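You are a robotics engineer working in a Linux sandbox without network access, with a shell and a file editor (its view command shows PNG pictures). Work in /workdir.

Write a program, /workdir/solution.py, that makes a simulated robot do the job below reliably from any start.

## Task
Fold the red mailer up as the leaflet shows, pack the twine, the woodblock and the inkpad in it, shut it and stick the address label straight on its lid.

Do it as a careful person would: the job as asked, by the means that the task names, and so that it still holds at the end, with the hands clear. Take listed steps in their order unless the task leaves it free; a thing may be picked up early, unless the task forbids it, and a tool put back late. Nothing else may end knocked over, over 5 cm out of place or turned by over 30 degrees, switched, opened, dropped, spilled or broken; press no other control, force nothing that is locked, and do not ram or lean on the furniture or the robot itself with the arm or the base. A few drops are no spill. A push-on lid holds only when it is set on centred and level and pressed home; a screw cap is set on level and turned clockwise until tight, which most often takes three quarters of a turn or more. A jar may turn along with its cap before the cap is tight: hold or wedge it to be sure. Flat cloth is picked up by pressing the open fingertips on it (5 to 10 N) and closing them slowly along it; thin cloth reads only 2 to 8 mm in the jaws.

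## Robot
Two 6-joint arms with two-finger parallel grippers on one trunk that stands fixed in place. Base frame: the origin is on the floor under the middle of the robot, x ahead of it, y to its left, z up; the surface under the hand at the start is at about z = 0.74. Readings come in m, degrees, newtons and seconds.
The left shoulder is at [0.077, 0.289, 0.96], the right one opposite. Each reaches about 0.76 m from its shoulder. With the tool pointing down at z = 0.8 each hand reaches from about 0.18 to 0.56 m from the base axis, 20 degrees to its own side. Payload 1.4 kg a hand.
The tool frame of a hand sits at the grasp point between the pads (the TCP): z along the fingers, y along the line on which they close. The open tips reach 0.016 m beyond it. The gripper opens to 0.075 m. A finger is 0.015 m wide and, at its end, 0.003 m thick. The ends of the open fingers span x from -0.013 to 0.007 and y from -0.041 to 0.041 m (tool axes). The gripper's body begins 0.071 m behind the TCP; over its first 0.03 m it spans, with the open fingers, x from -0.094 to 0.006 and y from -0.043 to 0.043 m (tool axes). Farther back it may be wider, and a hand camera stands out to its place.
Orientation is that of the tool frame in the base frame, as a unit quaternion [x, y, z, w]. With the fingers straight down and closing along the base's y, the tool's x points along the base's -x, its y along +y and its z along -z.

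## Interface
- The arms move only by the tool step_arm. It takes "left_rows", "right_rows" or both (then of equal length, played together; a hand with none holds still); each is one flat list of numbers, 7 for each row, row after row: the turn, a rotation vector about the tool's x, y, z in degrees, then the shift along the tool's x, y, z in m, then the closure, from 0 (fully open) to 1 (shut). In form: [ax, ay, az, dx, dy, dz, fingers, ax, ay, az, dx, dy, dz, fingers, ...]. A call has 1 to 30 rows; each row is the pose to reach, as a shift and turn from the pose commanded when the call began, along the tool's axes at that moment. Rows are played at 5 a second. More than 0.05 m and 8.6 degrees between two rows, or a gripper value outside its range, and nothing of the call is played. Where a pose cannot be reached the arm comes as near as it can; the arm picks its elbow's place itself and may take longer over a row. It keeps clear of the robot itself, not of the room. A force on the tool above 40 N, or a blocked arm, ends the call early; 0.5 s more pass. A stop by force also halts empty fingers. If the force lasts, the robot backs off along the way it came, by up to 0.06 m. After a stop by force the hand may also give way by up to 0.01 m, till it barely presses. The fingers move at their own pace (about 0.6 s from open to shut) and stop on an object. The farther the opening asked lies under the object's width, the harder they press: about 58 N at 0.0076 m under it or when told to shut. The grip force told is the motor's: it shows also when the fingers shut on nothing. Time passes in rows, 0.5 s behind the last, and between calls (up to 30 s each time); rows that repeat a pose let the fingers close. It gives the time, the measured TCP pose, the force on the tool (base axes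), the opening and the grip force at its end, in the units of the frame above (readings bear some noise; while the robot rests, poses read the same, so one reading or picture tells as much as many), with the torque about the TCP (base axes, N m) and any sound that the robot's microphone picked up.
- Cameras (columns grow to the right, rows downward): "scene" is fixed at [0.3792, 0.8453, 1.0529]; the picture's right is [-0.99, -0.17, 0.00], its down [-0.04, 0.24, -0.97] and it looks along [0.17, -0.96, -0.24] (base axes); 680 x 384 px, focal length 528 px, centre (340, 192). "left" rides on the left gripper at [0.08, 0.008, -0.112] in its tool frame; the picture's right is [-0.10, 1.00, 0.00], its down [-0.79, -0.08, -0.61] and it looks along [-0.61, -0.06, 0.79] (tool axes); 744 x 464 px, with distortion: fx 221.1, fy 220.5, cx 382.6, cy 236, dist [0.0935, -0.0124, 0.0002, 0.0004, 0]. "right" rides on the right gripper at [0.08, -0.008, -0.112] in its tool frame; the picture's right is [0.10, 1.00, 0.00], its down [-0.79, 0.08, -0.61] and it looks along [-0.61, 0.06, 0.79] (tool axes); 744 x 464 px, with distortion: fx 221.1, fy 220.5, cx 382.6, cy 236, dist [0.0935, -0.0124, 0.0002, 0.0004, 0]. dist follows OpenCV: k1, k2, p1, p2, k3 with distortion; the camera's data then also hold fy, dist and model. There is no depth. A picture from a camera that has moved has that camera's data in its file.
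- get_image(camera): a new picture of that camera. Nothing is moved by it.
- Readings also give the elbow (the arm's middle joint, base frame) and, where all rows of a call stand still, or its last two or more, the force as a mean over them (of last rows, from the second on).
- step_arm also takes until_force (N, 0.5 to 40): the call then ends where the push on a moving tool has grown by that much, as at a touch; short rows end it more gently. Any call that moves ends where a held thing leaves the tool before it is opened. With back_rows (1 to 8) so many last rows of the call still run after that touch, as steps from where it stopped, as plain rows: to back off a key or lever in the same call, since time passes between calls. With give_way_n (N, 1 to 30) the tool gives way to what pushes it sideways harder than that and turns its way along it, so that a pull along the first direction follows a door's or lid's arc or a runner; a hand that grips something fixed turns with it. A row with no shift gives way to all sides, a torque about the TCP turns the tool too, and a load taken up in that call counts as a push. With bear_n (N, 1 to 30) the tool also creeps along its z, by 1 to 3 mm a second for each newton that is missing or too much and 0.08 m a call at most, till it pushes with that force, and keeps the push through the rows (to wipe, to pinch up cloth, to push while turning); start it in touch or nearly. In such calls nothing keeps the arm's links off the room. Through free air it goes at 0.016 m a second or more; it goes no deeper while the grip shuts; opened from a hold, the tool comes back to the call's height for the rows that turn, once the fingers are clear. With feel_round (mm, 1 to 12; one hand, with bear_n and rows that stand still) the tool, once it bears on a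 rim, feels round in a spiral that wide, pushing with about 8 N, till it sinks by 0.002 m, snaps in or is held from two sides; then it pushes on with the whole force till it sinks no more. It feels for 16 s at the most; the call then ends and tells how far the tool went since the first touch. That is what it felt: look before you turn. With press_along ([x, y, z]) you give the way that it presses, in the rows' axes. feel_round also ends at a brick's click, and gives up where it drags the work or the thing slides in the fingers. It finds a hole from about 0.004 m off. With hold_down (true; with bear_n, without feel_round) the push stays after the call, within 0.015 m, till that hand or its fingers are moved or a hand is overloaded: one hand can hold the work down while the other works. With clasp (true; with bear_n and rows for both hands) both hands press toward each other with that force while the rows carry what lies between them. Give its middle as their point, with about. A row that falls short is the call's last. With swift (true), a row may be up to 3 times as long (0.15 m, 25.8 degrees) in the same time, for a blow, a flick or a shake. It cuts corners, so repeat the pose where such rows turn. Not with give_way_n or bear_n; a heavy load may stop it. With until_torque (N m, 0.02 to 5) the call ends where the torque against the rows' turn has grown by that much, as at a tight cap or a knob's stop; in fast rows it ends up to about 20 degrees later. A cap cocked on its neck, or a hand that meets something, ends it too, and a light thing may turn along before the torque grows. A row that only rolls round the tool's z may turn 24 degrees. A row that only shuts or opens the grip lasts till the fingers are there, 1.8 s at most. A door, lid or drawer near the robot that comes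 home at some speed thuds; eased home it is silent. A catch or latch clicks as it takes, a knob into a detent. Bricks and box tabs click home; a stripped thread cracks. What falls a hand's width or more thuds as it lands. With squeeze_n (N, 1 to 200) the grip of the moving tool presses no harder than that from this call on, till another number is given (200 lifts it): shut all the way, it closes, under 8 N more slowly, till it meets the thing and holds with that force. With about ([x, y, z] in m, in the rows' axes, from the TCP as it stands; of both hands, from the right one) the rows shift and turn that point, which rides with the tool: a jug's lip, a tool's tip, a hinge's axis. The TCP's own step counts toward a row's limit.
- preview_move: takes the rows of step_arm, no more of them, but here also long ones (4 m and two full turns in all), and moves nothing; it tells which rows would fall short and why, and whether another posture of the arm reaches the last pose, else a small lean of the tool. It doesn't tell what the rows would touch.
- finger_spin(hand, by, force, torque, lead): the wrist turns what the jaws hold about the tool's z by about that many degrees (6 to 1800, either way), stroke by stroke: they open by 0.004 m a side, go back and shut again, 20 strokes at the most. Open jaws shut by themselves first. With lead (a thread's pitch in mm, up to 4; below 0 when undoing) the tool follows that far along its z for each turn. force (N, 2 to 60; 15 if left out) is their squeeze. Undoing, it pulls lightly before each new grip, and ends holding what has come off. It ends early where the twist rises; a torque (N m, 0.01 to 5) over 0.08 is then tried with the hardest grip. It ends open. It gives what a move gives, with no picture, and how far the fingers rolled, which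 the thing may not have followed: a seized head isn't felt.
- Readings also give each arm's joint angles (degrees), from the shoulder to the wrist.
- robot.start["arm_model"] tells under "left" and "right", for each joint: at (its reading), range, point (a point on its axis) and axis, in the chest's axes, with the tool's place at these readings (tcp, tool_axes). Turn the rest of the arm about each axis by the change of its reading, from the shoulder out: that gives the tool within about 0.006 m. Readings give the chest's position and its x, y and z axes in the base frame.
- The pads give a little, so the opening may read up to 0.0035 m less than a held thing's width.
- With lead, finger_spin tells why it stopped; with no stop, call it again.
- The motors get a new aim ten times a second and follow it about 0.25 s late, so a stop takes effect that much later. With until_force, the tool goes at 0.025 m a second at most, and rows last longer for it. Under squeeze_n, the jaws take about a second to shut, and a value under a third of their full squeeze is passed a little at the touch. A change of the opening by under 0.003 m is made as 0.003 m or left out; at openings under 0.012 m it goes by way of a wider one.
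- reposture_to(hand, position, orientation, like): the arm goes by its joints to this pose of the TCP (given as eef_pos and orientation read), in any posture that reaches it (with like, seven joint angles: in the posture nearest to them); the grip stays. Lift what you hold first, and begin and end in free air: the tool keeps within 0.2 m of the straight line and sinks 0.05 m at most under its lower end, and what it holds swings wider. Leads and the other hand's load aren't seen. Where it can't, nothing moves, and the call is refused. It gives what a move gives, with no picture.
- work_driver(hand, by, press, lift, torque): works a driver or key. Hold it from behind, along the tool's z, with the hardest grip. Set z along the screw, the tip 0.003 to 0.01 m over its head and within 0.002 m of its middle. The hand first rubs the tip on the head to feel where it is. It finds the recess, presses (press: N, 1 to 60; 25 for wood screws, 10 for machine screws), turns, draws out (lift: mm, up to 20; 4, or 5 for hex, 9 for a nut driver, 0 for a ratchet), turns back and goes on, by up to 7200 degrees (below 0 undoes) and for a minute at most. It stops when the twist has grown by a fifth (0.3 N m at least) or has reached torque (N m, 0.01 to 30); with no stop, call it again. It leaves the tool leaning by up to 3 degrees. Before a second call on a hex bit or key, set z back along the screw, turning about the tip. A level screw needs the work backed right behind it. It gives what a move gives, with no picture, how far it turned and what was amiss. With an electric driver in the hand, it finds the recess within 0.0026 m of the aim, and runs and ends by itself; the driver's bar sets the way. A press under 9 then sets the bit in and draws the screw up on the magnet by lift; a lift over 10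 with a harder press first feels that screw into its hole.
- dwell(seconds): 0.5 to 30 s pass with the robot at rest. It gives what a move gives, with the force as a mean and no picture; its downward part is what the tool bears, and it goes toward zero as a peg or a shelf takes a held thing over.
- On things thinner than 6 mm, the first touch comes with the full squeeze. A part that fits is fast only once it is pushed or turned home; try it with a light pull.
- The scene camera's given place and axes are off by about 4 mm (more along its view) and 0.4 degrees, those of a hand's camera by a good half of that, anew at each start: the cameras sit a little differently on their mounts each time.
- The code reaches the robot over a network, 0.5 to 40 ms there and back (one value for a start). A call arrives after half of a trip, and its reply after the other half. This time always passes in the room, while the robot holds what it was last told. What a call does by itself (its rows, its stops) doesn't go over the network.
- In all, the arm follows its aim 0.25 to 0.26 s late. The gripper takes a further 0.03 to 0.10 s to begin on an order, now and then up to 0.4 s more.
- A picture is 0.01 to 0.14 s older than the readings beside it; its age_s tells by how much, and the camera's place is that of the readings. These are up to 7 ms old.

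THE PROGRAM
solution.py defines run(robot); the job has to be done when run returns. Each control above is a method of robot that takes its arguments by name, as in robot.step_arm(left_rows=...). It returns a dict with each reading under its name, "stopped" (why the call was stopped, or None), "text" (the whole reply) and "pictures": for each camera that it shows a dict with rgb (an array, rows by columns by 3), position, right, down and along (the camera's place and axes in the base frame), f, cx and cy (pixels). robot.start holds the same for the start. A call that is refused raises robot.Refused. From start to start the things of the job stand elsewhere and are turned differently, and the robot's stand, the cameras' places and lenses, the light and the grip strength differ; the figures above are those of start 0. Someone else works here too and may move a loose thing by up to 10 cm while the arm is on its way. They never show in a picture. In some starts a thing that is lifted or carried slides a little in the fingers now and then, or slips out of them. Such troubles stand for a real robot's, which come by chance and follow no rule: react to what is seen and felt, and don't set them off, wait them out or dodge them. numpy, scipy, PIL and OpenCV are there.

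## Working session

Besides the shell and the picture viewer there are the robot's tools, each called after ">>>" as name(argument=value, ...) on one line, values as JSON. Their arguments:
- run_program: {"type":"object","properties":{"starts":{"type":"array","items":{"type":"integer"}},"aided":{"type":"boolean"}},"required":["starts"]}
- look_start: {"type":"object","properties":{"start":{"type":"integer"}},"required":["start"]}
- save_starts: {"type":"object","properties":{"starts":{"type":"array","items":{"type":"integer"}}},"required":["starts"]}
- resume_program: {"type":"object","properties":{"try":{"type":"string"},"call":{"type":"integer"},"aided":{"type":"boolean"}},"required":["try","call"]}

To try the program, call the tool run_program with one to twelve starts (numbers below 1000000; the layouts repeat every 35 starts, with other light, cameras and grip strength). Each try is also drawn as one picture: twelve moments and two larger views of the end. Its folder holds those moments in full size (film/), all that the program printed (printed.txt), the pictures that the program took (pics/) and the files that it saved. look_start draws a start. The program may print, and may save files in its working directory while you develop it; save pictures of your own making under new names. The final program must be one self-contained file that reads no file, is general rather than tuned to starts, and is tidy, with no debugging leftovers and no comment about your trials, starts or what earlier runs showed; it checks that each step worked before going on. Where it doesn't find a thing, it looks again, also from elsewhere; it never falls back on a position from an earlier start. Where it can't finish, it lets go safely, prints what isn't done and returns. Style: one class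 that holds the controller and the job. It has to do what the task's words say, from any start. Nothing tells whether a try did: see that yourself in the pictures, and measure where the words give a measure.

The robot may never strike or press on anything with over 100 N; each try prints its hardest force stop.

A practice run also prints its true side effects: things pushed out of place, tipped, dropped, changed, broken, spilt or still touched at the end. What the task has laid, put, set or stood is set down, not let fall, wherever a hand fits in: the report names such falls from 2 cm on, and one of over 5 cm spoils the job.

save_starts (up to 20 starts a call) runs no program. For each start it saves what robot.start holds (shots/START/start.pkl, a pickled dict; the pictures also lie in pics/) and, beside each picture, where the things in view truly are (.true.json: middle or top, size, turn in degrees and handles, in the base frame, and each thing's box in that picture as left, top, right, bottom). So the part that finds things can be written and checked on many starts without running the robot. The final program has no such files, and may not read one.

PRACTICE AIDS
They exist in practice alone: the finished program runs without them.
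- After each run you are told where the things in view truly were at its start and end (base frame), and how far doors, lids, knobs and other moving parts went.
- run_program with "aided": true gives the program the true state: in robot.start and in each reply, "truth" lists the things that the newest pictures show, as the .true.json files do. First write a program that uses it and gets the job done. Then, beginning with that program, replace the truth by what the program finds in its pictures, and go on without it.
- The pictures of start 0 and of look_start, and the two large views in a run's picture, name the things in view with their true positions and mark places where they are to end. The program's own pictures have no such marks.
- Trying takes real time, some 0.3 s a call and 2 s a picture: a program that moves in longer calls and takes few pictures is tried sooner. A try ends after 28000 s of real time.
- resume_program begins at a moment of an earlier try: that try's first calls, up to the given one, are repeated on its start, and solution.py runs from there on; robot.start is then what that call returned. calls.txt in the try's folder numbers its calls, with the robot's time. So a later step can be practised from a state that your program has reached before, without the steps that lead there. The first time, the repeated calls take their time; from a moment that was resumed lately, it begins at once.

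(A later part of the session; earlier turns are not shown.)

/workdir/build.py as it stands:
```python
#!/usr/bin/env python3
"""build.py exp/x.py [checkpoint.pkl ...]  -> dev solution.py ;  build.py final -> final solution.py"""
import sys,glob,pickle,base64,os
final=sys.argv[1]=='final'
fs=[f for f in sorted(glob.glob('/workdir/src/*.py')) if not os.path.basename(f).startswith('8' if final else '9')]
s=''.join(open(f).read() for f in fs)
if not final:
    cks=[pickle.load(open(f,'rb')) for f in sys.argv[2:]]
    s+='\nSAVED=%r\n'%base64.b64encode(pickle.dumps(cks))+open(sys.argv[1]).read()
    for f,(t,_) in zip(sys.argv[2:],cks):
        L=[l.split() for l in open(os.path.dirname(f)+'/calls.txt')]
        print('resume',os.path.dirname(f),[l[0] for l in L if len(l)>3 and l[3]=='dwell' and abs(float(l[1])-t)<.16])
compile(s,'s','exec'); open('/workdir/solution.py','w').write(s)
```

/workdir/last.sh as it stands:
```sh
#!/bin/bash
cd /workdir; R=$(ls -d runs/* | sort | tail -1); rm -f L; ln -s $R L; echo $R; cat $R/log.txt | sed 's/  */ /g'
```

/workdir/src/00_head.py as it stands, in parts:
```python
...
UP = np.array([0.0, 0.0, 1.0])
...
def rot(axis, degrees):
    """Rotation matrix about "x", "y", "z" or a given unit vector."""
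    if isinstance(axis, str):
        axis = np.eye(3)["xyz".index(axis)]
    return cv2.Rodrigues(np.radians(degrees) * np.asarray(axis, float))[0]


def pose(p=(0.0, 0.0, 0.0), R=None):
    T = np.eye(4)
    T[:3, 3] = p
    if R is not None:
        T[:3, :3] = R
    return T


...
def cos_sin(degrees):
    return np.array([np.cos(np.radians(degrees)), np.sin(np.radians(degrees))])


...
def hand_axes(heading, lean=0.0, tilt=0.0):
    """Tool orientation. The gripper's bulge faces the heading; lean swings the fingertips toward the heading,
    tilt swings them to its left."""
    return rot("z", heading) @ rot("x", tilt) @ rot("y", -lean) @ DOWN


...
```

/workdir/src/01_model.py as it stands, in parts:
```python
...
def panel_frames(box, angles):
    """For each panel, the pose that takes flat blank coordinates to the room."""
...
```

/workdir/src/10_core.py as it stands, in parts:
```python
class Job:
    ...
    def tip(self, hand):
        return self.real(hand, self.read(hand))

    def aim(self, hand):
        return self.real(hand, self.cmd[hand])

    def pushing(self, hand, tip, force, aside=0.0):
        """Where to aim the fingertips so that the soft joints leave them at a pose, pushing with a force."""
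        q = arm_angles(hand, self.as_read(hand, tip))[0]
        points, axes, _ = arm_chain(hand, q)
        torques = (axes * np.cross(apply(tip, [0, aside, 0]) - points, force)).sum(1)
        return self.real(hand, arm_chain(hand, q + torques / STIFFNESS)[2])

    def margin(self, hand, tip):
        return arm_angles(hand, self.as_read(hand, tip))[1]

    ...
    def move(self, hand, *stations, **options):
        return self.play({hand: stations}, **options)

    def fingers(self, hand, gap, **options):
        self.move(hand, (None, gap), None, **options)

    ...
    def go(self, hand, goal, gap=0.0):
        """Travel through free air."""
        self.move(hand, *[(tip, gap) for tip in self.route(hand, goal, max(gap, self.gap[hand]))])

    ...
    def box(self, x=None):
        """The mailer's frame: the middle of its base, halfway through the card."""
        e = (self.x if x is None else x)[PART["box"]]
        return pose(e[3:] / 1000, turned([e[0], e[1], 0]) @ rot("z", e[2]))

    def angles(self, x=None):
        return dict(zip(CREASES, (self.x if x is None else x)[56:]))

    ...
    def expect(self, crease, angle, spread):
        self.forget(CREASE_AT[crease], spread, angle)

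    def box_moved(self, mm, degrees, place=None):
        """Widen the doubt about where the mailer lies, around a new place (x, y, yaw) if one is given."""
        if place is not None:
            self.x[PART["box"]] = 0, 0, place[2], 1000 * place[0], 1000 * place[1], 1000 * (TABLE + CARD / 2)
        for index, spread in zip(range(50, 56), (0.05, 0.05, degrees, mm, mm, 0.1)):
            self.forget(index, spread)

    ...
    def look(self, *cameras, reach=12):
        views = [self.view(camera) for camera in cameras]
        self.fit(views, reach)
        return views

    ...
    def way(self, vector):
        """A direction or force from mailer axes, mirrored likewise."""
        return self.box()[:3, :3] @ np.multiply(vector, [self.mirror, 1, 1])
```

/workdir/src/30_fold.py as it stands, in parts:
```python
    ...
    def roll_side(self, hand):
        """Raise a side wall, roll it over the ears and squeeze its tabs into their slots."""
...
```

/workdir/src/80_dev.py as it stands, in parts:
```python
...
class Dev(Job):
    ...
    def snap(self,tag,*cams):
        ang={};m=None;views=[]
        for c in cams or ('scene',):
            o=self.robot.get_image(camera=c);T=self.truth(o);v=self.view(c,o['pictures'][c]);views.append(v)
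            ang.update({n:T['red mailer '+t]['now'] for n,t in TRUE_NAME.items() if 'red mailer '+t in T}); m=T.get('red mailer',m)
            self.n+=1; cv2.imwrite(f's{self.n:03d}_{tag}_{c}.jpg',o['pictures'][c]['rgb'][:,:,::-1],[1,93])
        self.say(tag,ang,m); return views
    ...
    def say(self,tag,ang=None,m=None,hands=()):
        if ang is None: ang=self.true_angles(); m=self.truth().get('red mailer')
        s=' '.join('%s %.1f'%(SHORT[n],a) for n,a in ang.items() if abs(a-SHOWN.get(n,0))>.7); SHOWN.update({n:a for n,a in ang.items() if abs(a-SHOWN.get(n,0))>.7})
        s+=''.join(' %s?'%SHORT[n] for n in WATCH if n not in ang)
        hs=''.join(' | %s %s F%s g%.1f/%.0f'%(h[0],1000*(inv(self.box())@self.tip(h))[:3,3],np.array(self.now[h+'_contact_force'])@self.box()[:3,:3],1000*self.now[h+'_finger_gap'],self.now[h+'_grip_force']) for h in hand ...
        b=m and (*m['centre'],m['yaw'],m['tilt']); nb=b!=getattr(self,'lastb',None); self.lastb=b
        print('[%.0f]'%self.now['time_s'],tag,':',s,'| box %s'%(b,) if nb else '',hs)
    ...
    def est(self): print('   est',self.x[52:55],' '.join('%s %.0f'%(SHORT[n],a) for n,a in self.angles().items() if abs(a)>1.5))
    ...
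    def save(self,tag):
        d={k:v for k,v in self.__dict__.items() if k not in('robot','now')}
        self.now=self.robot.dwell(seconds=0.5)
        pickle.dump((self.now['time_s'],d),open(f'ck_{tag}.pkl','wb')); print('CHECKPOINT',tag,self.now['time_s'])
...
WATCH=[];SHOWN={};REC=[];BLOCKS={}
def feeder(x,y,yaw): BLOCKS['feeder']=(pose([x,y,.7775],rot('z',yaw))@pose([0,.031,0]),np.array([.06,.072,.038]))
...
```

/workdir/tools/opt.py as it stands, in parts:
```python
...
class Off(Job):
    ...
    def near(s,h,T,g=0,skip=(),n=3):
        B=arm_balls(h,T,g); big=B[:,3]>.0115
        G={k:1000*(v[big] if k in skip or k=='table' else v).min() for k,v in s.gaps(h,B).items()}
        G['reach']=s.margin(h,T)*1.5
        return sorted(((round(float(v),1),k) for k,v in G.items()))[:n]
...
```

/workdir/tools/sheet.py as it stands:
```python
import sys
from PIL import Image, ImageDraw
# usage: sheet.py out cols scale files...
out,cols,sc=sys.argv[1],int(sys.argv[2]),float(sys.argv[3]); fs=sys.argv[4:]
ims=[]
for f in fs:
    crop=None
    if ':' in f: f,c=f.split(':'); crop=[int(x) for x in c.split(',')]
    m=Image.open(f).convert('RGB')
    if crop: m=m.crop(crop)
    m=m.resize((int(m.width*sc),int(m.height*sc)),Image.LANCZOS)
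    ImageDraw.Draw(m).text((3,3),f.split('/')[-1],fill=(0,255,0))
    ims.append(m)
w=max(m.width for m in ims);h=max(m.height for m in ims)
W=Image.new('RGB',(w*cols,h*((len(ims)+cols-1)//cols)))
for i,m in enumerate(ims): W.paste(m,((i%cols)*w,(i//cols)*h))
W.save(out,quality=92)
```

View /workdir/view/a.jpg

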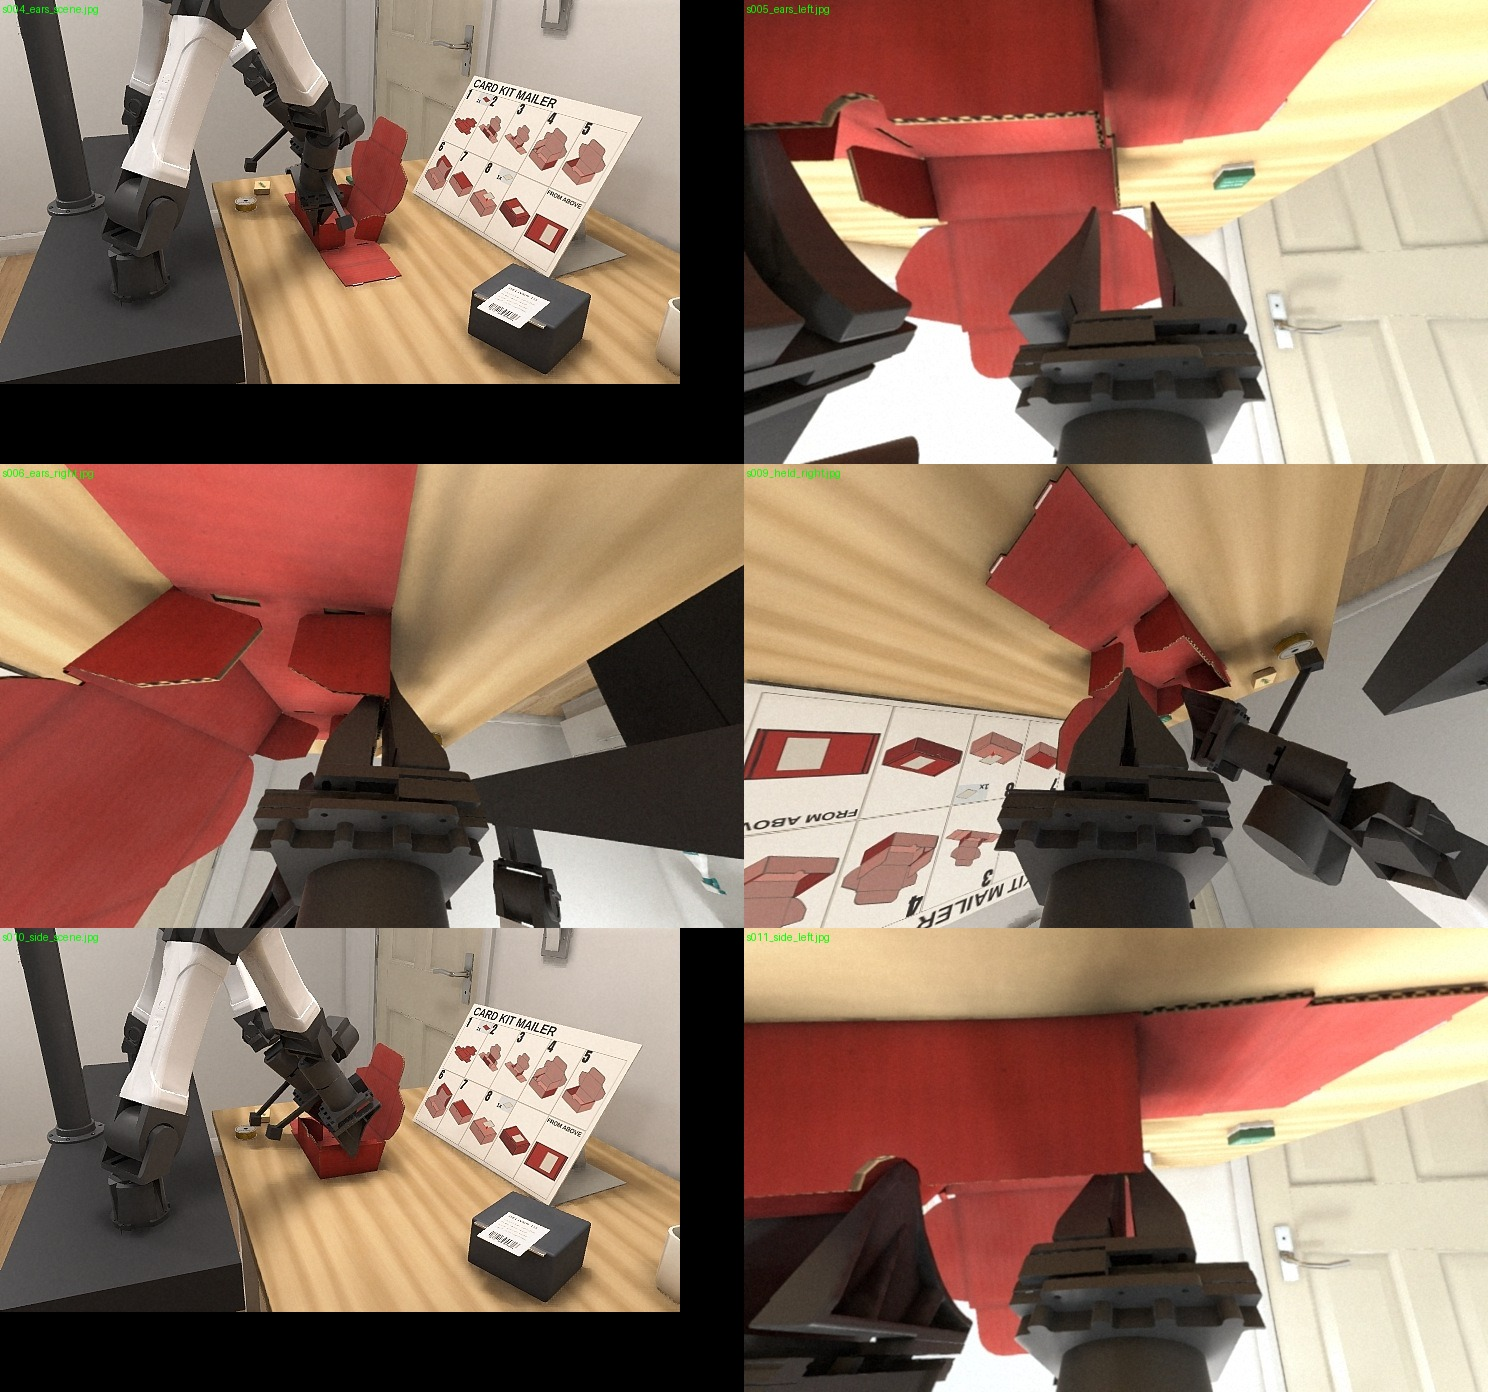

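```bash
cd /workdir && cat > exp/e17.py <<'EOF'
TAIL=1
feeder(.517,-.427,-65)
def experiment(j):
    at=j.at; j.mirror=1; L,F='left','right'; WATCH.extend(['back','front'])
    def G(a,lid=0):
        return panel_frames(j.box(),{'back':a,'lid':lid})['lid']@pose([-.058,.0565+.122,0],rot('x',-90)@hand_axes(0,55,0))
    a=j.angles()
    j.go(L,G(a['back'],a['lid'])@pose([0,0,-.085]),.05)
    j.expect('back',71,3); j.look(L,F); j.est(); a=j.angles()
    j.move(L,G(a['back'],a['lid']),speed=.1); j.fingers(L,0); j.say('grip',hands=[L])
    j.move(L,G(82,1),G(91,0),j.pushing(L,G(91,0),-5*UP),None,speed=.08); j.say('down',hands=[L])
    j.move(F,(j.tip(F),.03),None,j.tip(F)@pose([0,0,-.05]))
    j.expect('back',90,3);j.expect('lid',0,3);j.expect('front',84,4); j.box_moved(4,2)
    j.go(F,at([150,-20,110],135,25,15)); j.look(L,F); j.est(); j.snap('held','scene',F)
    j.save('held')
    j.roll_side(F); j.snap('side','scene',L,F)
    j.save('side1')
EOF
python3 build.py exp/e17.py runs/033_start18/ck_ears.pkl && python3 tools/dry.py
```

```text
resume runs/033_start18 ['167']
REACH left [array([ 36.,  20., 122.,   4., 112.,  28.]), array([ 35.,  21., 119.,   8., 109.,  24.]), array([ 33.,  21., 116.,  12., 107.,  20.]), array([ 32.,  21., 112.,  15., 105.,  16.]), array([ 31.,  21., 109.,  19., 103.,  12.]), array([ 30.,  22., 106.,  22., 101.,   8.]), array([ 29.,  22., 103.,  26.,  99.,   4.]), array([ 28.,  22., 100.,  29.,  97.,   0.]), array([26., 23., 97., 33., 95., -4.]), array([25., 23., 93., 36., 93., -8.]), array([ 24.,  23.,  90.,  40.,  90., -12.]), array([ 23.,  23.,  87.,  44.,  88., -16.]), array([ 22.,  24.,  84.,  47.,  86., -20.]), array([ 21.,  24.,  81.,  51.,  84., -23.]), array([ 20.,  24.,  78.,  54.,  82., -27.]), array([ 18.,  25.,  74.,  58.,  80., -31.]),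 array([ 17.,  25.,  71.,  61.,  78., -35.]), array([ 16.,  26.,  69.,  64.,  75., -39.]), array([ 15.,  29.,  66.,  66.,  72., -42.]), array([ 14.,  31.,  64.,  68.,  69., -45.]), array([ 14.,  34.,  62.,  70.,  66., -48.]), array([ 13.,  36.,  60.,  72.,  63., -51.]), array([ 12.,  39.,  57.,  74.,  60., -54.]), array([ 11.,  41.,  55.,  76.,  57., -57.]), array([ 10.,  44.,  53.,  78.,  54., -60.]), array([  9.,  46.,  50.,  80.,  51., -63.]), array([  8.,  49.,  48.,  82.,  47., -66.]), array([  7.,  51.,  46.,  84.,  44., -69.]), array([  7.,  54.,  44.,  86.,  41., -72.]), array([  6.,  56.,  41.,  88.,  38., -75.]), array([  5.,  59.,  39.,  90.,  35., -78.]), array([  4.,  61.,  37.,  92.,  32., -81.])] self.move(hand, *[(tip, gap) for tip in self.route(hand, goal, max(gap
   est [-89.1 405.9   5.7] front 90 back 71 lid 3 Lfe 88 Lbe 90 Rfe 89 Rbe 91
   CLOSE[244] l {'lid': -7, 'tuck': -4, 'left wing': -8} ['fingers:418']
   CLOSE[245] l {'lid': -6, 'tuck': -3, 'left wing': -8} ['experiment:787']
   est [-89.1 405.9   5.7] front 84 back 90 Lfe 88 Lbe 90 Rfe 89 Rbe 91
   CLOSE[253] l {'left wing': -13} ['roll_side:670']
   CLOSE[255] l {'lid': -7, 'tuck': -2, 'left wing': -13} ['roll_side:674']
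   CLOSE[263] r {'right front ear': -1} ['roll_side:686']
   CLOSE[264] r {'right front ear': -3} ['fingers:418']
dry ok 266.0999999999999
```

```bash
cd /workdir && cat > /tmp/t.py <<'EOF'
from tools.opt import *
j.box_moved(1,1,(.406,.006,-89)); j.mirror=1
for n,a in dict(front=90,back=71,lid=3).items(): j.expect(n,a,1)
j.mirror=-1; j.put('right',j.at([-50,-56.5,23],0,27,0)); j.mirror=1
def G(a,x,r,lean,tilt,head=0):
    return panel_frames(j.box(),{'back':a})['lid']@pose([x/1000,.0565+r/1000,0],rot('x',-90)@hand_axes(head,lean,tilt))
for x,r in ((-58,122),(-50,155)):
  for lean in (20,30,40,50,60):
    for tilt in (0,10):
        T=G(74,x,r,lean,tilt); P=T@pose([0,0,-.08])
        print(x,r,lean,tilt,j.near('left',T,.05),j.near('left',P,.05,n=2),round(j.margin('left',G(91,x,r,lean,0))))
EOF
PYTHONPATH=. python3 /tmp/t.py
```

```text
Traceback (most recent call last):
  File "/tmp/t.py", line 1, in <module>
    from tools.opt import *
  File "/workdir/tools/opt.py", line 4, in <module>
    exec(src,globals()); np.set_printoptions(precision=1,suppress=True,linewidth=200)
    ~~~~^^^^^^^^^^^^^^^
  File "<string>", line 1, in <module>
ModuleNotFoundError: No module named 'cv2'
```

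```bash
cd /workdir && echo $PYTHONPATH; python3 - < /tmp/t.py
```

```text
-58 122 20 0 [(-45.8, 'reach'), (-11.5, 'tuck'), (14.0, 'lid')] [(-88.6, 'reach'), (22.1, 'tuck')] 32
-58 122 20 10 [(-5.9, 'tuck'), (6.2, 'lid'), (7.9, 'left wing')] [(-31.9, 'reach'), (12.3, 'tuck')] 32
-58 122 30 0 [(-22.9, 'reach'), (-3.4, 'tuck'), (14.0, 'left wing')] [(-59.9, 'reach'), (30.7, 'tuck')] 41
-58 122 30 10 [(-3.5, 'tuck'), (6.5, 'lid'), (7.2, 'left wing')] [(4.1, 'reach'), (23.5, 'tuck')] 41
-58 122 40 0 [(2.9, 'tuck'), (14.0, 'left wing'), (14.2, 'lid')] [(-32.8, 'reach'), (36.6, 'lid')] 49
-58 122 40 10 [(-3.6, 'tuck'), (6.6, 'lid'), (7.5, 'left wing')] [(20.2, 'reach'), (31.1, 'lid')] 49
-58 122 50 0 [(12.3, 'tuck'), (14.0, 'left wing'), (14.0, 'lid')] [(-4.3, 'reach'), (32.5, 'left wing')] 42
-58 122 50 10 [(-0.2, 'tuck'), (6.3, 'lid'), (8.1, 'left wing')] [(30.6, 'left wing'), (31.0, 'reach')] 42
-58 122 60 0 [(14.0, 'left wing'), (14.8, 'lid'), (16.3, 'tuck')] [(10.1, 'reach'), (26.0, 'left wing')] 32
-58 122 60 10 [(7.2, 'lid'), (8.5, 'left wing'), (9.2, 'tuck')] [(23.9, 'left wing'), (38.8, 'reach')] 32
-50 155 20 0 [(-71.2, 'reach'), (13.3, 'tuck'), (17.0, 'lid')] [(-119.1, 'reach'), (29.3, 'tuck')] 25
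-50 155 20 10 [(-26.7, 'reach'), (3.7, 'tuck'), (15.3, 'lid')] [(-61.8, 'reach'), (23.9, 'tuck')] 25
-50 155 30 0 [(-47.0, 'reach'), (14.0, 'tuck'), (16.9, 'lid')] [(-88.4, 'reach'), (33.1, 'tuck')] 34
-50 155 30 10 [(4.9, 'tuck'), (15.2, 'lid'), (16.5, 'reach')] [(-33.2, 'reach'), (29.1, 'tuck')] 34
-50 155 40 0 [(-22.6, 'reach'), (14.0, 'tuck'), (16.4, 'lid')] [(-58.7, 'reach'), (38.0, 'tuck')] 43
-50 155 40 10 [(5.0, 'tuck'), (14.6, 'lid'), (15.6, 'left wing')] [(2.4, 'reach'), (33.6, 'tuck')] 43
-50 155 50 0 [(14.0, 'tuck'), (15.8, 'lid'), (17.6, 'left wing')] [(-30.9, 'reach'), (42.2, 'lid')] 42
-50 155 50 10 [(5.5, 'tuck'), (13.9, 'lid'), (14.6, 'left wing')] [(18.6, 'reach'), (41.7, 'tuck')] 42
-50 155 60 0 [(14.2, 'tuck'), (15.2, 'lid'), (16.5, 'left wing')] [(-3.5, 'reach'), (46.5, 'lid')] 32
-50 155 60 10 [(6.6, 'tuck'), (13.3, 'lid'), (14.3, 'left wing')] [(29.3, 'reach'), (43.3, 'lid')] 32
```

```bash
cd /workdir && cat > exp/e17.py <<'EOF'
TAIL=1
feeder(.517,-.427,-65)
def experiment(j):
    at=j.at; j.mirror=1; L,F='left','right'; WATCH.extend(['back','front'])
    def G(a,lid=0,tilt=0,back=0):
        return panel_frames(j.box(),{'back':a,'lid':lid})['lid']@pose([-.058,.0565+.122,0],rot('x',-90))@pose(-back*hand_axes(0,60,0)[:,2],hand_axes(0,60,tilt))
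    a=j.angles()
    j.go(L,G(a['back'],a['lid'],8,.085),.06)
    j.expect('back',71,3); j.look(L,F); j.est(); a=j.angles()
    j.move(L,G(a['back'],a['lid'],4),speed=.1); j.fingers(L,0); j.say('grip',hands=[L])
    j.move(L,G(82,1),G(91,0),j.pushing(L,G(91,0),-5*UP),None,speed=.08); j.say('down',hands=[L])
    j.move(F,(j.tip(F),.03),None,j.tip(F)@pose([0,0,-.05]))
    j.expect('back',90,3);j.expect('lid',0,3);j.expect('front',84,4); j.box_moved(4,2)
    j.go(F,at([150,-20,110],135,25,15)); j.look(L,F); j.est(); j.snap('held','scene',F)
    j.save('held')
    j.roll_side(F); j.snap('side','scene',L,F)
    j.save('side1')
EOF
python3 build.py exp/e17.py runs/033_start18/ck_ears.pkl && python3 tools/dry.py | cut -c1-300
```

```text
resume runs/033_start18 ['167']
   est [-89.1 405.9   5.7] front 90 back 71 lid 3 Lfe 88 Lbe 90 Rfe 89 Rbe 91
   CLOSE[250] l {'lid': -7, 'tuck': -2, 'left wing': -10} ['fingers:418']
   CLOSE[250] l {'lid': -3, 'left wing': -7} ['experiment:787']
   est [-89.1 405.9   5.7] front 84 back 90 Lfe 88 Lbe 90 Rfe 89 Rbe 91
   CLOSE[258] l {'left wing': -13} ['roll_side:670']
   CLOSE[261] l {'lid': -4, 'left wing': -13} ['roll_side:674']
   CLOSE[269] r {'right front ear': -1} ['roll_side:686']
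   CLOSE[270] r {'right front ear': -3} ['fingers:418']
dry ok 271.4999999999999
```

>>> resume_program(try="033_start18", call=167, aided=true)

```text
start 18: the program ran to its end; ended at 280 s after 30 calls; force stops 0; side effects: kit box lid is still touched; kit box left dust is still touched; kit box right side is still touched; picture: runs/035_start18/film.png
truly, at the start (base frame, m): red mailer middle [0.412, -0.105, 0.741], turned -5.0 degrees; twine middle [0.256, 0.166, 0.749], turned -22.0 degrees; red mailer inside top [0.412, -0.101, 0.743], turned -5.0 degrees; woodblock middle [0.309, 0.249, 0.749], turned 77.0 degrees; inkpad middle [0.532, 0.226, 0.749], turned -88.0 degrees; address label middle [0.517, -0.427, 0.815], turned -65.0 degrees; red mailer left lid wing middle [0.328, 0.073, 0.741], turned to 0.0 degrees (shut 90.0, open 0.0); red mailer left front ear middle [0.296, -0.18, 0.741], turned to -0.0 degrees (shut 90.0, open 0.0); red mailer front wall middle [0.405, -0.19, 0.741], turned to 0.0 degrees (shut 90.0, open 0.0); red mailer lid middle [0.425, 0.064, 0.741], turned to -0.0 degrees (shut 90.0, open 0.0); red mailer left back ear middle [0.309, -0.012, 0.741], turned to 0.0 degrees (shut 90.0, open 0.0); red mailer left outer wall middle [0.295, -0.095, 0.741], turned to -0.0 degrees (shut 90.0, open 0.0); red mailer tuck flap middle [0.432, 0.144, 0.741], turned to -0.0 degrees (shut 90.0, open 0.0); red mailer left wall top middle [0.262, -0.093, 0.741], turned to 0.0 degrees (shut 90.0, open 0.0); red mailer left inner wall middle [0.231, -0.09, 0.741], turned to 0.0 degrees (shut 90.0, open 0.0); red mailer back wall middle [0.419, -0.019, 0.741], turned to -0.0 degrees (shut 90.0, open 0.0)
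truly, at the end (base frame, m): red mailer middle [0.421, 0.014, 0.742], turned -88.0 degrees; twine middle [0.256, 0.166, 0.749], turned -22.0 degrees; woodblock middle [0.309, 0.249, 0.749], turned 77.0 degrees; inkpad middle [0.532, 0.226, 0.749], turned -88.0 degrees; address label middle [0.517, -0.427, 0.815], turned -65.0 degrees; red mailer right wall top middle [0.425, -0.083, 0.796], turned to 144.2 degrees (shut 90.0, open 0.0); red mailer right inner wall middle [0.424, -0.061, 0.773], turned to 3.9 degrees (shut 90.0, open 0.0); red mailer right outer wall middle [0.425, -0.08, 0.77], turned to 78.9 degrees (shut 90.0, open 0.0); red mailer left lid wing middle [0.469, 0.115, 0.855], turned to 3.9 degrees (shut 90.0, open 0.0); red mailer right front ear middle [0.364, -0.049, 0.77], turned to 165.5 degrees (shut 90.0, open 0.0); red mailer lid middle [0.475, 0.016, 0.854], turned to 5.2 degrees (shut 90.0, open 0.0); red mailer right back ear middle [0.476, -0.044, 0.769], turned to 171.2 degrees (shut 90.0, open 0.0); red mailer front wall middle [0.356, 0.012, 0.769], turned to 72.6 degrees (shut 90.0, open 0.0); red mailer tuck flap middle [0.47, 0.016, 0.934], turned to -2.2 degrees (shut 90.0, open 0.0); red mailer right lid wing middle [0.476, -0.082, 0.855], turned to 7.0 degrees (shut 90.0, open 0.0); red mailer left back ear middle [0.45, 0.101, 0.77], turned to 87.5 degrees (shut 90.0, open 0.0)
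truly, parts that move: red mailer left lid wing turns from 90 (shut) to 0 (open) degrees: 0 at the start, 0 to 5.6 on the way, 3.9 at the end; red mailer left front ear turns from 90 (shut) to 0 (open) degrees: -0 at the start, -0 to 93.6 on the way, 93.5 at the end; red mailer front wall turns from 90 (shut) to 0 (open) degrees: 0 at the start, 0 to 90.4 on the way, 72.6 at the end; red mailer lid turns from 90 (shut) to 0 (open) degrees: -0 at the start, -0 to 10.4 on the way, 5.2 at the end; red mailer left back ear turns from 90 (shut) to 0 (open) degrees: 0 at the start, 0 to 87.8 on the way, 87.5 at the end; red mailer left outer wall turns from 90 (shut) to 0 (open) degrees: -0 at the start, -0 to 7 on the way, 7 at the end; red mailer tuck flap turns from 90 (shut) to 0 (open) degrees: -0 at the start, -2.2 to -0 on the way, -2.2 at the end; red mailer left wall top turns from 90 (shut) to 0 (open) degrees: 0 at the start, 0 to 0 on the way, -0 at the end
```

```bash
cd /workdir && ./last.sh
```

```text
runs/035_start18
 est [-89.1 406. 5.9] front 90 back 71 lid 3 Lfe 88 Lbe 90 Rfe 86 Rbe 91
[253] grip : front 90.3 back 71.0 lid 5.6 tuck -2.1 Lbe 87.8 Lwing 4.1 Rfe 97.6 Rbe 87.3 | box (0.407, 0.005, 0.741, -89.0, 0) | l [-57.5 92. 115.7] F[0.7 3.7 1.3] g2.0/57
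[254] down : back 89.6 lid 1.8 Lfe 93.6 Lwing 3.2 | l [-59.6 55.4 119.5] F[1.1 5.1 0.5] g2.0/57
 est [-89. 406.8 6.5] front 83 back 90 lid 2 Lfe 89 Lbe 90 Rfe 85 Rbe 91
[258] held : Rwing 5.4 front? | box (0.406, 0.005, 0.741, -89.0, 0) 
CHECKPOINT held 259.8
[263] tipped : Louter 7.0 front? | box (0.405, 0.008, 0.754, -89.0, 8) 
[266] under : Router 13.2 Rtop 8.3 Rinner 7.4 front? | box (0.404, 0.007, 0.743, -88.0, 1) | r [191.7 -25.8 28.2] F[ 1.6 0.4 -1.8] g0.0/42
[268] up : back 91.9 Lwing 5.6 Rbe 88.6 Router 64.6 Rtop 5.9 Rinner 5.7 Rwing 1.5 front? | box (0.418, 0.018, 0.742, -90.0, 0) | r [132.2 -5.9 78. ] F[14.8 -5.5 4.3] g44.5/0
[270] r180 : front 78.7 lid 5.6 Rfe 158.2 Rbe 171.9 Router 63.1 Rtop 113.5 Rinner 7.1 Rwing 7.0 back? | box (0.423, 0.018, 0.742, -89.0, 0) | r [86.4 1.1 49.8] F[ 2.9 -1.9 1.6] g55.8/0
[272] r195 : front 73.1 lid 7.0 Lwing 4.5 Rfe 158.9 Router 73.9 Rtop 110.9 Rinner 7.8 back? | box (0.421, 0.015, 0.741, -88.0, 0) | r [69.7 1.3 47. ] F[ 3.9 -3.1 4.8] g50.7/0
[273] r210 : lid 8.0 Rfe 162.8 Router 79.1 Rtop 116.5 back? | r [68.2 2.1 41.3] F[ 4.6 -3.9 5.6] g46.8/0
[274] r228 : lid 9.2 Rfe 166.2 Router 84.2 Rtop 123.8 back? | r [68.6 4.4 33.7] F[ 3.1 -5.1 13.5] g40.2/2
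[275] r246 : lid 10.4 Rfe 168.7 Router 89.0 Rtop 132.8 Rinner 3.5 back? | r [69.8 5.6 30.9] F[ 2.1 -7.3 23.3] g29.6/13
[276] shut : lid 6.7 Rbe 171.1 Router 88.1 Rtop 161.5 Rinner -12.9 back? | r [77. 6.3 29.1] F[ 1.7 -11.2 27.7] g17.2/45
[277] squeezed : back? | r [77.1 6.3 29. ] F[ 3.9 -10. 28.2] g17.2/44
 !![279] right hand out of reach, approached as far as the arm can: row 1 (row 1: the arm can't take that pose from this posture; short by 0.0 m and 3.0 degrees)
[279] free : lid 5.3 Rfe 165.5 Router 78.9 Rtop 144.2 Rinner 3.9 back? | box (0.421, 0.014, 0.742, -88.0, 0) 
[279] side : back? 
CHECKPOINT side1 280.1
real 55
```

```bash
cd /workdir && cat > exp/e18.py <<'EOF'
TAIL=1
feeder(.517,-.427,-65)
def experiment(j):
    at=j.at; j.mirror=1; L,F='left','right'; WATCH.extend(['back','front'])
    def G(a,lid=0,tilt=0,back=0):
        return panel_frames(j.box(),{'back':a,'lid':lid})['lid']@pose([-.058,.0565+.122,0],rot('x',-90))@pose(-back*hand_axes(0,60,0)[:,2],hand_axes(0,60,tilt))
    j.move(L,j.pushing(L,G(86,-3),-6*UP),None,speed=.08); j.say('down',hands=[L])
    j.expect('back',86,3)
    j.roll_side(F); j.snap('side','scene',L,F)
    j.save('side1')
EOF
python3 build.py exp/e18.py runs/035_start18/ck_held.pkl
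```

```text
resume runs/035_start18 ['180']
```

>>> resume_program(try="035_start18", call=180, aided=true)

```text
start 18: the program ran to its end; ended at 280 s after 18 calls; force stops 0; side effects: kit box lid is still touched; kit box left dust is still touched; kit box right inner is still touched; picture: runs/036_start18/film.png
truly, at the start (base frame, m): red mailer middle [0.412, -0.105, 0.741], turned -5.0 degrees; twine middle [0.256, 0.166, 0.749], turned -22.0 degrees; red mailer inside top [0.412, -0.101, 0.743], turned -5.0 degrees; woodblock middle [0.309, 0.249, 0.749], turned 77.0 degrees; inkpad middle [0.532, 0.226, 0.749], turned -88.0 degrees; address label middle [0.517, -0.427, 0.815], turned -65.0 degrees; red mailer left lid wing middle [0.328, 0.073, 0.741], turned to 0.0 degrees (shut 90.0, open 0.0); red mailer left front ear middle [0.296, -0.18, 0.741], turned to -0.0 degrees (shut 90.0, open 0.0); red mailer front wall middle [0.405, -0.19, 0.741], turned to 0.0 degrees (shut 90.0, open 0.0); red mailer lid middle [0.425, 0.064, 0.741], turned to -0.0 degrees (shut 90.0, open 0.0); red mailer left back ear middle [0.309, -0.012, 0.741], turned to 0.0 degrees (shut 90.0, open 0.0); red mailer left outer wall middle [0.295, -0.095, 0.741], turned to -0.0 degrees (shut 90.0, open 0.0); red mailer tuck flap middle [0.432, 0.144, 0.741], turned to -0.0 degrees (shut 90.0, open 0.0); red mailer left wall top middle [0.262, -0.093, 0.741], turned to 0.0 degrees (shut 90.0, open 0.0); red mailer left inner wall middle [0.231, -0.09, 0.741], turned to 0.0 degrees (shut 90.0, open 0.0); red mailer back wall middle [0.419, -0.019, 0.741], turned to -0.0 degrees (shut 90.0, open 0.0)
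truly, at the end (base frame, m): red mailer middle [0.404, 0.008, 0.742], turned -89.0 degrees; twine middle [0.256, 0.166, 0.749], turned -22.0 degrees; woodblock middle [0.309, 0.249, 0.749], turned 77.0 degrees; inkpad middle [0.532, 0.226, 0.749], turned -88.0 degrees; address label middle [0.517, -0.427, 0.815], turned -65.0 degrees; red mailer right outer wall middle [0.406, -0.081, 0.771], turned to 88.8 degrees (shut 90.0, open 0.0); red mailer right inner wall middle [0.406, -0.066, 0.776], turned to 99.2 degrees (shut 90.0, open 0.0); red mailer right wall top middle [0.406, -0.078, 0.801], turned to 61.6 degrees (shut 90.0, open 0.0); red mailer left lid wing middle [0.472, 0.108, 0.855], turned to 3.5 degrees (shut 90.0, open 0.0); red mailer right front ear middle [0.371, -0.078, 0.772], turned to 89.3 degrees (shut 90.0, open 0.0); red mailer lid middle [0.475, 0.009, 0.853], turned to 1.1 degrees (shut 90.0, open 0.0); red mailer tuck flap middle [0.486, 0.01, 0.933], turned to -2.2 degrees (shut 90.0, open 0.0); red mailer front wall middle [0.344, 0.007, 0.77], turned to 82.4 degrees (shut 90.0, open 0.0); red mailer left back ear middle [0.438, 0.095, 0.772], turned to 87.7 degrees (shut 90.0, open 0.0); red mailer back wall middle [0.465, 0.009, 0.77], turned to 81.9 degrees (shut 90.0, open 0.0); red mailer right lid wing middle [0.476, -0.089, 0.855], turned to 5.4 degrees (shut 90.0, open 0.0)
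truly, parts that move: red mailer left lid wing turns from 90 (shut) to 0 (open) degrees: 0 at the start, 0 to 4.1 on the way, 3.5 at the end; red mailer left front ear turns from 90 (shut) to 0 (open) degrees: -0 at the start, -0 to 93.6 on the way, 93.5 at the end; red mailer front wall turns from 90 (shut) to 0 (open) degrees: 0 at the start, 0 to 90.4 on the way, 82.4 at the end; red mailer lid turns from 90 (shut) to 0 (open) degrees: -0 at the start, -0 to 5.6 on the way, 1.1 at the end; red mailer left back ear turns from 90 (shut) to 0 (open) degrees: 0 at the start, 0 to 87.8 on the way, 87.7 at the end; red mailer left outer wall turns from 90 (shut) to 0 (open) degrees: -0 at the start, -0 to 7.4 on the way, 7.4 at the end; red mailer tuck flap turns from 90 (shut) to 0 (open) degrees: -0 at the start, -2.2 to -0 on the way, -2.2 at the end; red mailer left wall top turns from 90 (shut) to 0 (open) degrees: 0 at the start, 0 to 0 on the way, -0 at the end
```

```bash
cd /workdir && ./last.sh
```

```text
runs/036_start18
[261] down : back 82.2 lid 1.6 tuck -2.1 Lbe 87.8 Lwing 3.3 Rfe 97.5 Rbe 87.2 Rwing 5.4 front? | box (0.405, 0.006, 0.742, -88.0, 0) | l [-58.6 68.9 118.4] F[ 0.8 -2.6 2.9] g2.0/57
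[264] tipped : Lfe 93.5 Louter 7.4 front? | box (0.405, 0.007, 0.754, -89.0, 8) 
[267] under : back 83.4 lid 3.1 Router 12.5 Rtop 7.6 Rinner 6.9 front? | box (0.404, 0.008, 0.744, -89.0, 3) | r [192.4 -25.1 28.9] F[ 1.8 1.3 -1.1] g0.0/42
[269] up : Rbe 88.6 Router 85.0 Rtop 6.3 Rinner 5.5 back? front? | box (0.404, 0.008, 0.745, -89.0, 4) | r [110.3 -1. 92.8] F[ 2. -3.1 -0.2] g44.9/0
[271] r180 : front 82.4 Rfe 104.9 Rbe 101.3 Router 92.0 Rtop 74.4 Rinner 16.1 back? | box (0.404, 0.008, 0.741, -89.0, 0) | r [66.9 1.8 55.4] F[ 3. -3.4 3.2] g54.6/0
[272] r195 : back 80.7 Rinner 28.9 | r [63.8 2.8 50.1] F[ 2.1 -1.6 3. ] g50.3/0
[273] r210 : Rfe 102.4 Rbe 99.7 Rtop 68.2 Rinner 49.9 | r [63.4 4.1 41.6] F[ 2.8 -2.2 2.7] g47.6/0
[274] r228 : Rfe 96.9 Rbe 95.9 Router 91.1 Rtop 70.9 Rinner 65.6 | r [67.6 4.5 31.5] F[-1.2 2. 2.5] g39.4/1
[275] r246 : Rfe 94.4 Rbe 94.0 Rtop 67.8 Rinner 87.1 | r [74.4 5.2 23.7] F[ 0.1 -1. 4. ] g27.7/2
[276] shut : lid 2.3 Rfe 90.0 Rbe 90.4 Router 89.9 Rinner 108.9 | r [83.8 5.8 22.2] F[ 0.6 -2.9 7.9] g10.5/7
[277] squeezed : Rtop 68.5 Rinner 111.5 back? | r [84.1 5.5 22. ] F[-0.2 0.3 7.9] g8.6/41
[279] free : back 82.0 lid 1.1 Rfe 89.3 Rbe 89.3 Router 88.8 Rtop 61.6 Rinner 99.4 | box (0.404, 0.008, 0.742, -89.0, 0) 
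[279] side : 
CHECKPOINT side1 280.1
real 27
```

```bash
cd /workdir && cat > exp/e18.py <<'EOF'
TAIL=1
feeder(.517,-.427,-65)
def experiment(j):
    at=j.at; j.mirror=1; L,F='left','right'; WATCH.extend(['back','front']); self=j; hand=F; holder=L
    def G(a,lid=0,tilt=0,back=0):
        return panel_frames(j.box(),{'back':a,'lid':lid})['lid']@pose([-.058,.0565+.122,0],rot('x',-90))@pose(-back*hand_axes(0,60,0)[:,2],hand_axes(0,60,tilt))
    j.move(L,j.pushing(L,G(86,-3),-6*UP),None,speed=.08)
    j.expect('back',86,3)
    def station(x, z, gap, tilt, y=0.0, lean=30.0):
        return self.at([x, y, z], 90, lean, tilt) @ pose([0, -self.mirror * gap / 2000, 0]), gap / 1000
    def behind(centre, radius, angle):
        return np.add(centre, radius * cos_sin(angle) + 3 * cos_sin(angle - 90))
    self.go(hand, *station(228, 14, 0, 45, -25, 10))
    level, edge = self.aim(holder), self.at([-88, 0, 0])[:3, 3]
    self.move(holder, pose(edge, rot(self.way([0, 1, 0]), -8 * self.mirror)) @ pose(-edge) @ self.tip(holder), None)
    self.move(hand, station(222, 8, 0, 45, -25, 10), station(198, 8, 0, 45, -25, 10), station(*behind((88, 0), 108, 18), 0, 45, -25, 10), speed=0.1)
    self.move(holder, level, None)
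    self.move(hand, *[station(*behind((88, 0), 106, angle), gap, tilt, y, lean) for angle, gap, tilt, y, lean in
                      ((35, 0, 45, -25, 15), (55, 10, 45, -20, 25), (75, 30, 40, -10, 30), (90, 45, 35, 0, 30))], speed=0.1)
    self.move(hand, *[station(*behind((88, 58), 49, angle), gap, tilt) for angle, gap, tilt in
                      ((112, 50, 30), (135, 54, 25), (158, 56, 20), (180, 56, 14))], speed=0.08)
    self.say('r180', hands=[hand])
    j.move(L,j.pushing(L,G(91,0),-6*UP),None,speed=.08); j.say('pulled',hands=[L])
    j.save('r180')
    for angle, tilt in ((195, 7), (210, 1), (228, -1), (246, -1)):
        x, z = behind((81.5, 58), 43, angle)
        self.move(hand, station(x, z, 90 - x, tilt), speed=0.05)
        self.say('r%d' % angle, hands=[hand])
    self.move(hand, station(80, 18, 10, 0), speed=0.04)
    self.say('shut', hands=[hand])
    self.fingers(hand, 0.004)
    self.say('squeezed', hands=[hand])
    for f in (10,20,30):
        j.move(hand,j.pushing(hand,at([85,0,17],90,30,0),-f*UP),None,speed=.04); j.say('down%d'%f,hands=[hand])
    self.move(hand, j.tip(hand), (None, 0.035), None)
    self.say('free')
    j.snap('side','scene',L,F)
    j.save('side1')
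EOF
python3 build.py exp/e18.py runs/035_start18/ck_held.pkl
```

```text
resume runs/035_start18 ['180']
```

>>> resume_program(try="035_start18", call=180, aided=true)

```text
start 18: the program ran to its end; ended at 287 s after 23 calls; force stops 0; side effects: kit box lid is still touched; kit box left dust is still touched; picture: runs/037_start18/film.png
truly, at the start (base frame, m): red mailer middle [0.412, -0.105, 0.741], turned -5.0 degrees; twine middle [0.256, 0.166, 0.749], turned -22.0 degrees; red mailer inside top [0.412, -0.101, 0.743], turned -5.0 degrees; woodblock middle [0.309, 0.249, 0.749], turned 77.0 degrees; inkpad middle [0.532, 0.226, 0.749], turned -88.0 degrees; address label middle [0.517, -0.427, 0.815], turned -65.0 degrees; red mailer left lid wing middle [0.328, 0.073, 0.741], turned to 0.0 degrees (shut 90.0, open 0.0); red mailer left front ear middle [0.296, -0.18, 0.741], turned to -0.0 degrees (shut 90.0, open 0.0); red mailer front wall middle [0.405, -0.19, 0.741], turned to 0.0 degrees (shut 90.0, open 0.0); red mailer lid middle [0.425, 0.064, 0.741], turned to -0.0 degrees (shut 90.0, open 0.0); red mailer left back ear middle [0.309, -0.012, 0.741], turned to 0.0 degrees (shut 90.0, open 0.0); red mailer left outer wall middle [0.295, -0.095, 0.741], turned to -0.0 degrees (shut 90.0, open 0.0); red mailer tuck flap middle [0.432, 0.144, 0.741], turned to -0.0 degrees (shut 90.0, open 0.0); red mailer left wall top middle [0.262, -0.093, 0.741], turned to 0.0 degrees (shut 90.0, open 0.0); red mailer left inner wall middle [0.231, -0.09, 0.741], turned to 0.0 degrees (shut 90.0, open 0.0); red mailer back wall middle [0.419, -0.019, 0.741], turned to -0.0 degrees (shut 90.0, open 0.0)
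truly, at the end (base frame, m): red mailer middle [0.405, 0.008, 0.742], turned -88.0 degrees; twine middle [0.256, 0.166, 0.749], turned -22.0 degrees; woodblock middle [0.309, 0.249, 0.749], turned 77.0 degrees; inkpad middle [0.532, 0.226, 0.749], turned -88.0 degrees; address label middle [0.517, -0.427, 0.815], turned -65.0 degrees; red mailer right outer wall middle [0.407, -0.081, 0.771], turned to 89.6 degrees (shut 90.0, open 0.0); red mailer right inner wall middle [0.407, -0.074, 0.773], turned to 102.2 degrees (shut 90.0, open 0.0); red mailer right front ear middle [0.372, -0.078, 0.772], turned to 89.5 degrees (shut 90.0, open 0.0); red mailer left lid wing middle [0.461, 0.107, 0.855], turned to 3.6 degrees (shut 90.0, open 0.0); red mailer right wall top middle [0.407, -0.078, 0.8], turned to 76.9 degrees (shut 90.0, open 0.0); red mailer lid middle [0.465, 0.009, 0.854], turned to 5.9 degrees (shut 90.0, open 0.0); red mailer tuck flap middle [0.464, 0.009, 0.934], turned to -2.2 degrees (shut 90.0, open 0.0); red mailer front wall middle [0.345, 0.006, 0.77], turned to 83.1 degrees (shut 90.0, open 0.0); red mailer left back ear middle [0.436, 0.094, 0.771], turned to 87.7 degrees (shut 90.0, open 0.0); red mailer back wall middle [0.464, 0.009, 0.771], turned to 85.4 degrees (shut 90.0, open 0.0); red mailer right lid wing middle [0.465, -0.089, 0.855], turned to 5.4 degrees (shut 90.0, open 0.0)
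truly, parts that move: red mailer left lid wing turns from 90 (shut) to 0 (open) degrees: 0 at the start, 0 to 3.6 on the way, 3.6 at the end; red mailer left front ear turns from 90 (shut) to 0 (open) degrees: -0 at the start, -0 to 93.6 on the way, 93.5 at the end; red mailer front wall turns from 90 (shut) to 0 (open) degrees: 0 at the start, 0 to 83.5 on the way, 83.1 at the end; red mailer lid turns from 90 (shut) to 0 (open) degrees: -0 at the start, -0 to 6.6 on the way, 5.9 at the end; red mailer left back ear turns from 90 (shut) to 0 (open) degrees: 0 at the start, 0 to 87.8 on the way, 87.7 at the end; red mailer left outer wall turns from 90 (shut) to 0 (open) degrees: -0 at the start, -0 to 7.4 on the way, 7.4 at the end; red mailer tuck flap turns from 90 (shut) to 0 (open) degrees: -0 at the start, -2.2 to -0 on the way, -2.2 at the end; red mailer left wall top turns from 90 (shut) to 0 (open) degrees: 0 at the start, 0 to 0 on the way, 0 at the end
```

```bash
cd /workdir && ./last.sh
```

```text
runs/037_start18
[271] r180 : front 82.4 lid 3.0 tuck -2.1 Lbe 87.7 Lwing 3.4 Rfe 104.0 Rbe 100.8 Router 91.9 Rtop 75.0 Rinner 15.6 Rwing 5.4 back? | box (0.404, 0.008, 0.741, -89.0, 0) | r [66.7 1.6 55. ] F[ 3.6 -3. 3.9] g54.6/0
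[272] pulled : lid 6.6 Rfe 97.7 Router 91.2 Rtop 78.6 Rinner 12.5 back? | l [-59.7 56.4 118.9] F[-1.1 2.9 5.6] g2.0/57
CHECKPOINT r180 273.5
[274] r195 : back 84.8 Rbe 94.9 Rtop 81.9 Rinner 23.2 | r [63.7 3. 48.2] F[ 1.5 -0.3 3.8] g50.7/0
[275] r210 : Rfe 96.1 Rbe 93.9 Rinner 35.4 | r [64.1 3.8 41. ] F[-0.4 -0.4 3.2] g47.6/0
[276] r228 : Rfe 94.3 Rbe 90.2 Router 90.4 Rtop 83.9 Rinner 52.1 | r [67.8 4.6 31.2] F[1.2 0.2 3.3] g39.4/1
[277] r246 : front 83.5 Rfe 93.4 Rbe 91.8 Rtop 85.6 Rinner 69.3 | r [74.8 5.3 23.6] F[ 0.4 -0.3 4.4] g27.7/1
 !![279] stopped in row 2 (right hand): the held thing left the tool; the commanded pose is now the measured one
[279] shut : Rfe 89.5 Rbe 89.5 Router 89.6 Rtop 76.4 Rinner 102.7 back? | box (0.405, 0.008, 0.742, -89.0, 0) | r [84.2 2.1 18.9] F[ 0.7 -0.3 -0.3] g10.5/0
[281] squeezed : Rinner 103.8 back? | r [84.3 2. 18.9] F[-0.2 1.4 0. ] g8.6/35
[282] down10 : back? | r [84.7 0.3 16.6] F[ 2.2 -4.9 13.9] g8.6/35
[284] down20 : back? | box (0.405, 0.008, 0.742, -88.0, 0) | r [85.9 -2.9 14.1] F[-0.1 -0.8 23.1] g8.6/35
[285] down30 : Rtop 77.2 Rinner 103.1 back? | r [87.4 -5.7 10.2] F[-0.1 -2.5 23.6] g8.6/36
[286] free : Rinner 102.2 
[286] side : 
CHECKPOINT side1 287.5
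real 42
```

```bash
cd /workdir && R=L; ls L; tail -12 L/calls.txt; python3 tools/sheet.py view/a.jpg 2 1.2 $R/*side_scene.jpg $R/*side_right.jpg
```

```text
calls.txt
ck_r180.pkl
ck_side1.pkl
film
film.png
log.txt
pics
printed.txt
rec.pkl
s009_side_scene.jpg
s010_side_left.jpg
s011_side_right.jpg
solution.py
192 275.8 s step_arm
193 277.1 s step_arm
194 279.3 s step_arm
195 280.9 s step_arm
196 282.2 s step_arm
197 283.6 s step_arm
198 284.9 s step_arm
199 286.4 s step_arm
200 286.4 s get_image
201 286.4 s get_image
202 286.5 s get_image
203 287.5 s dwell
```

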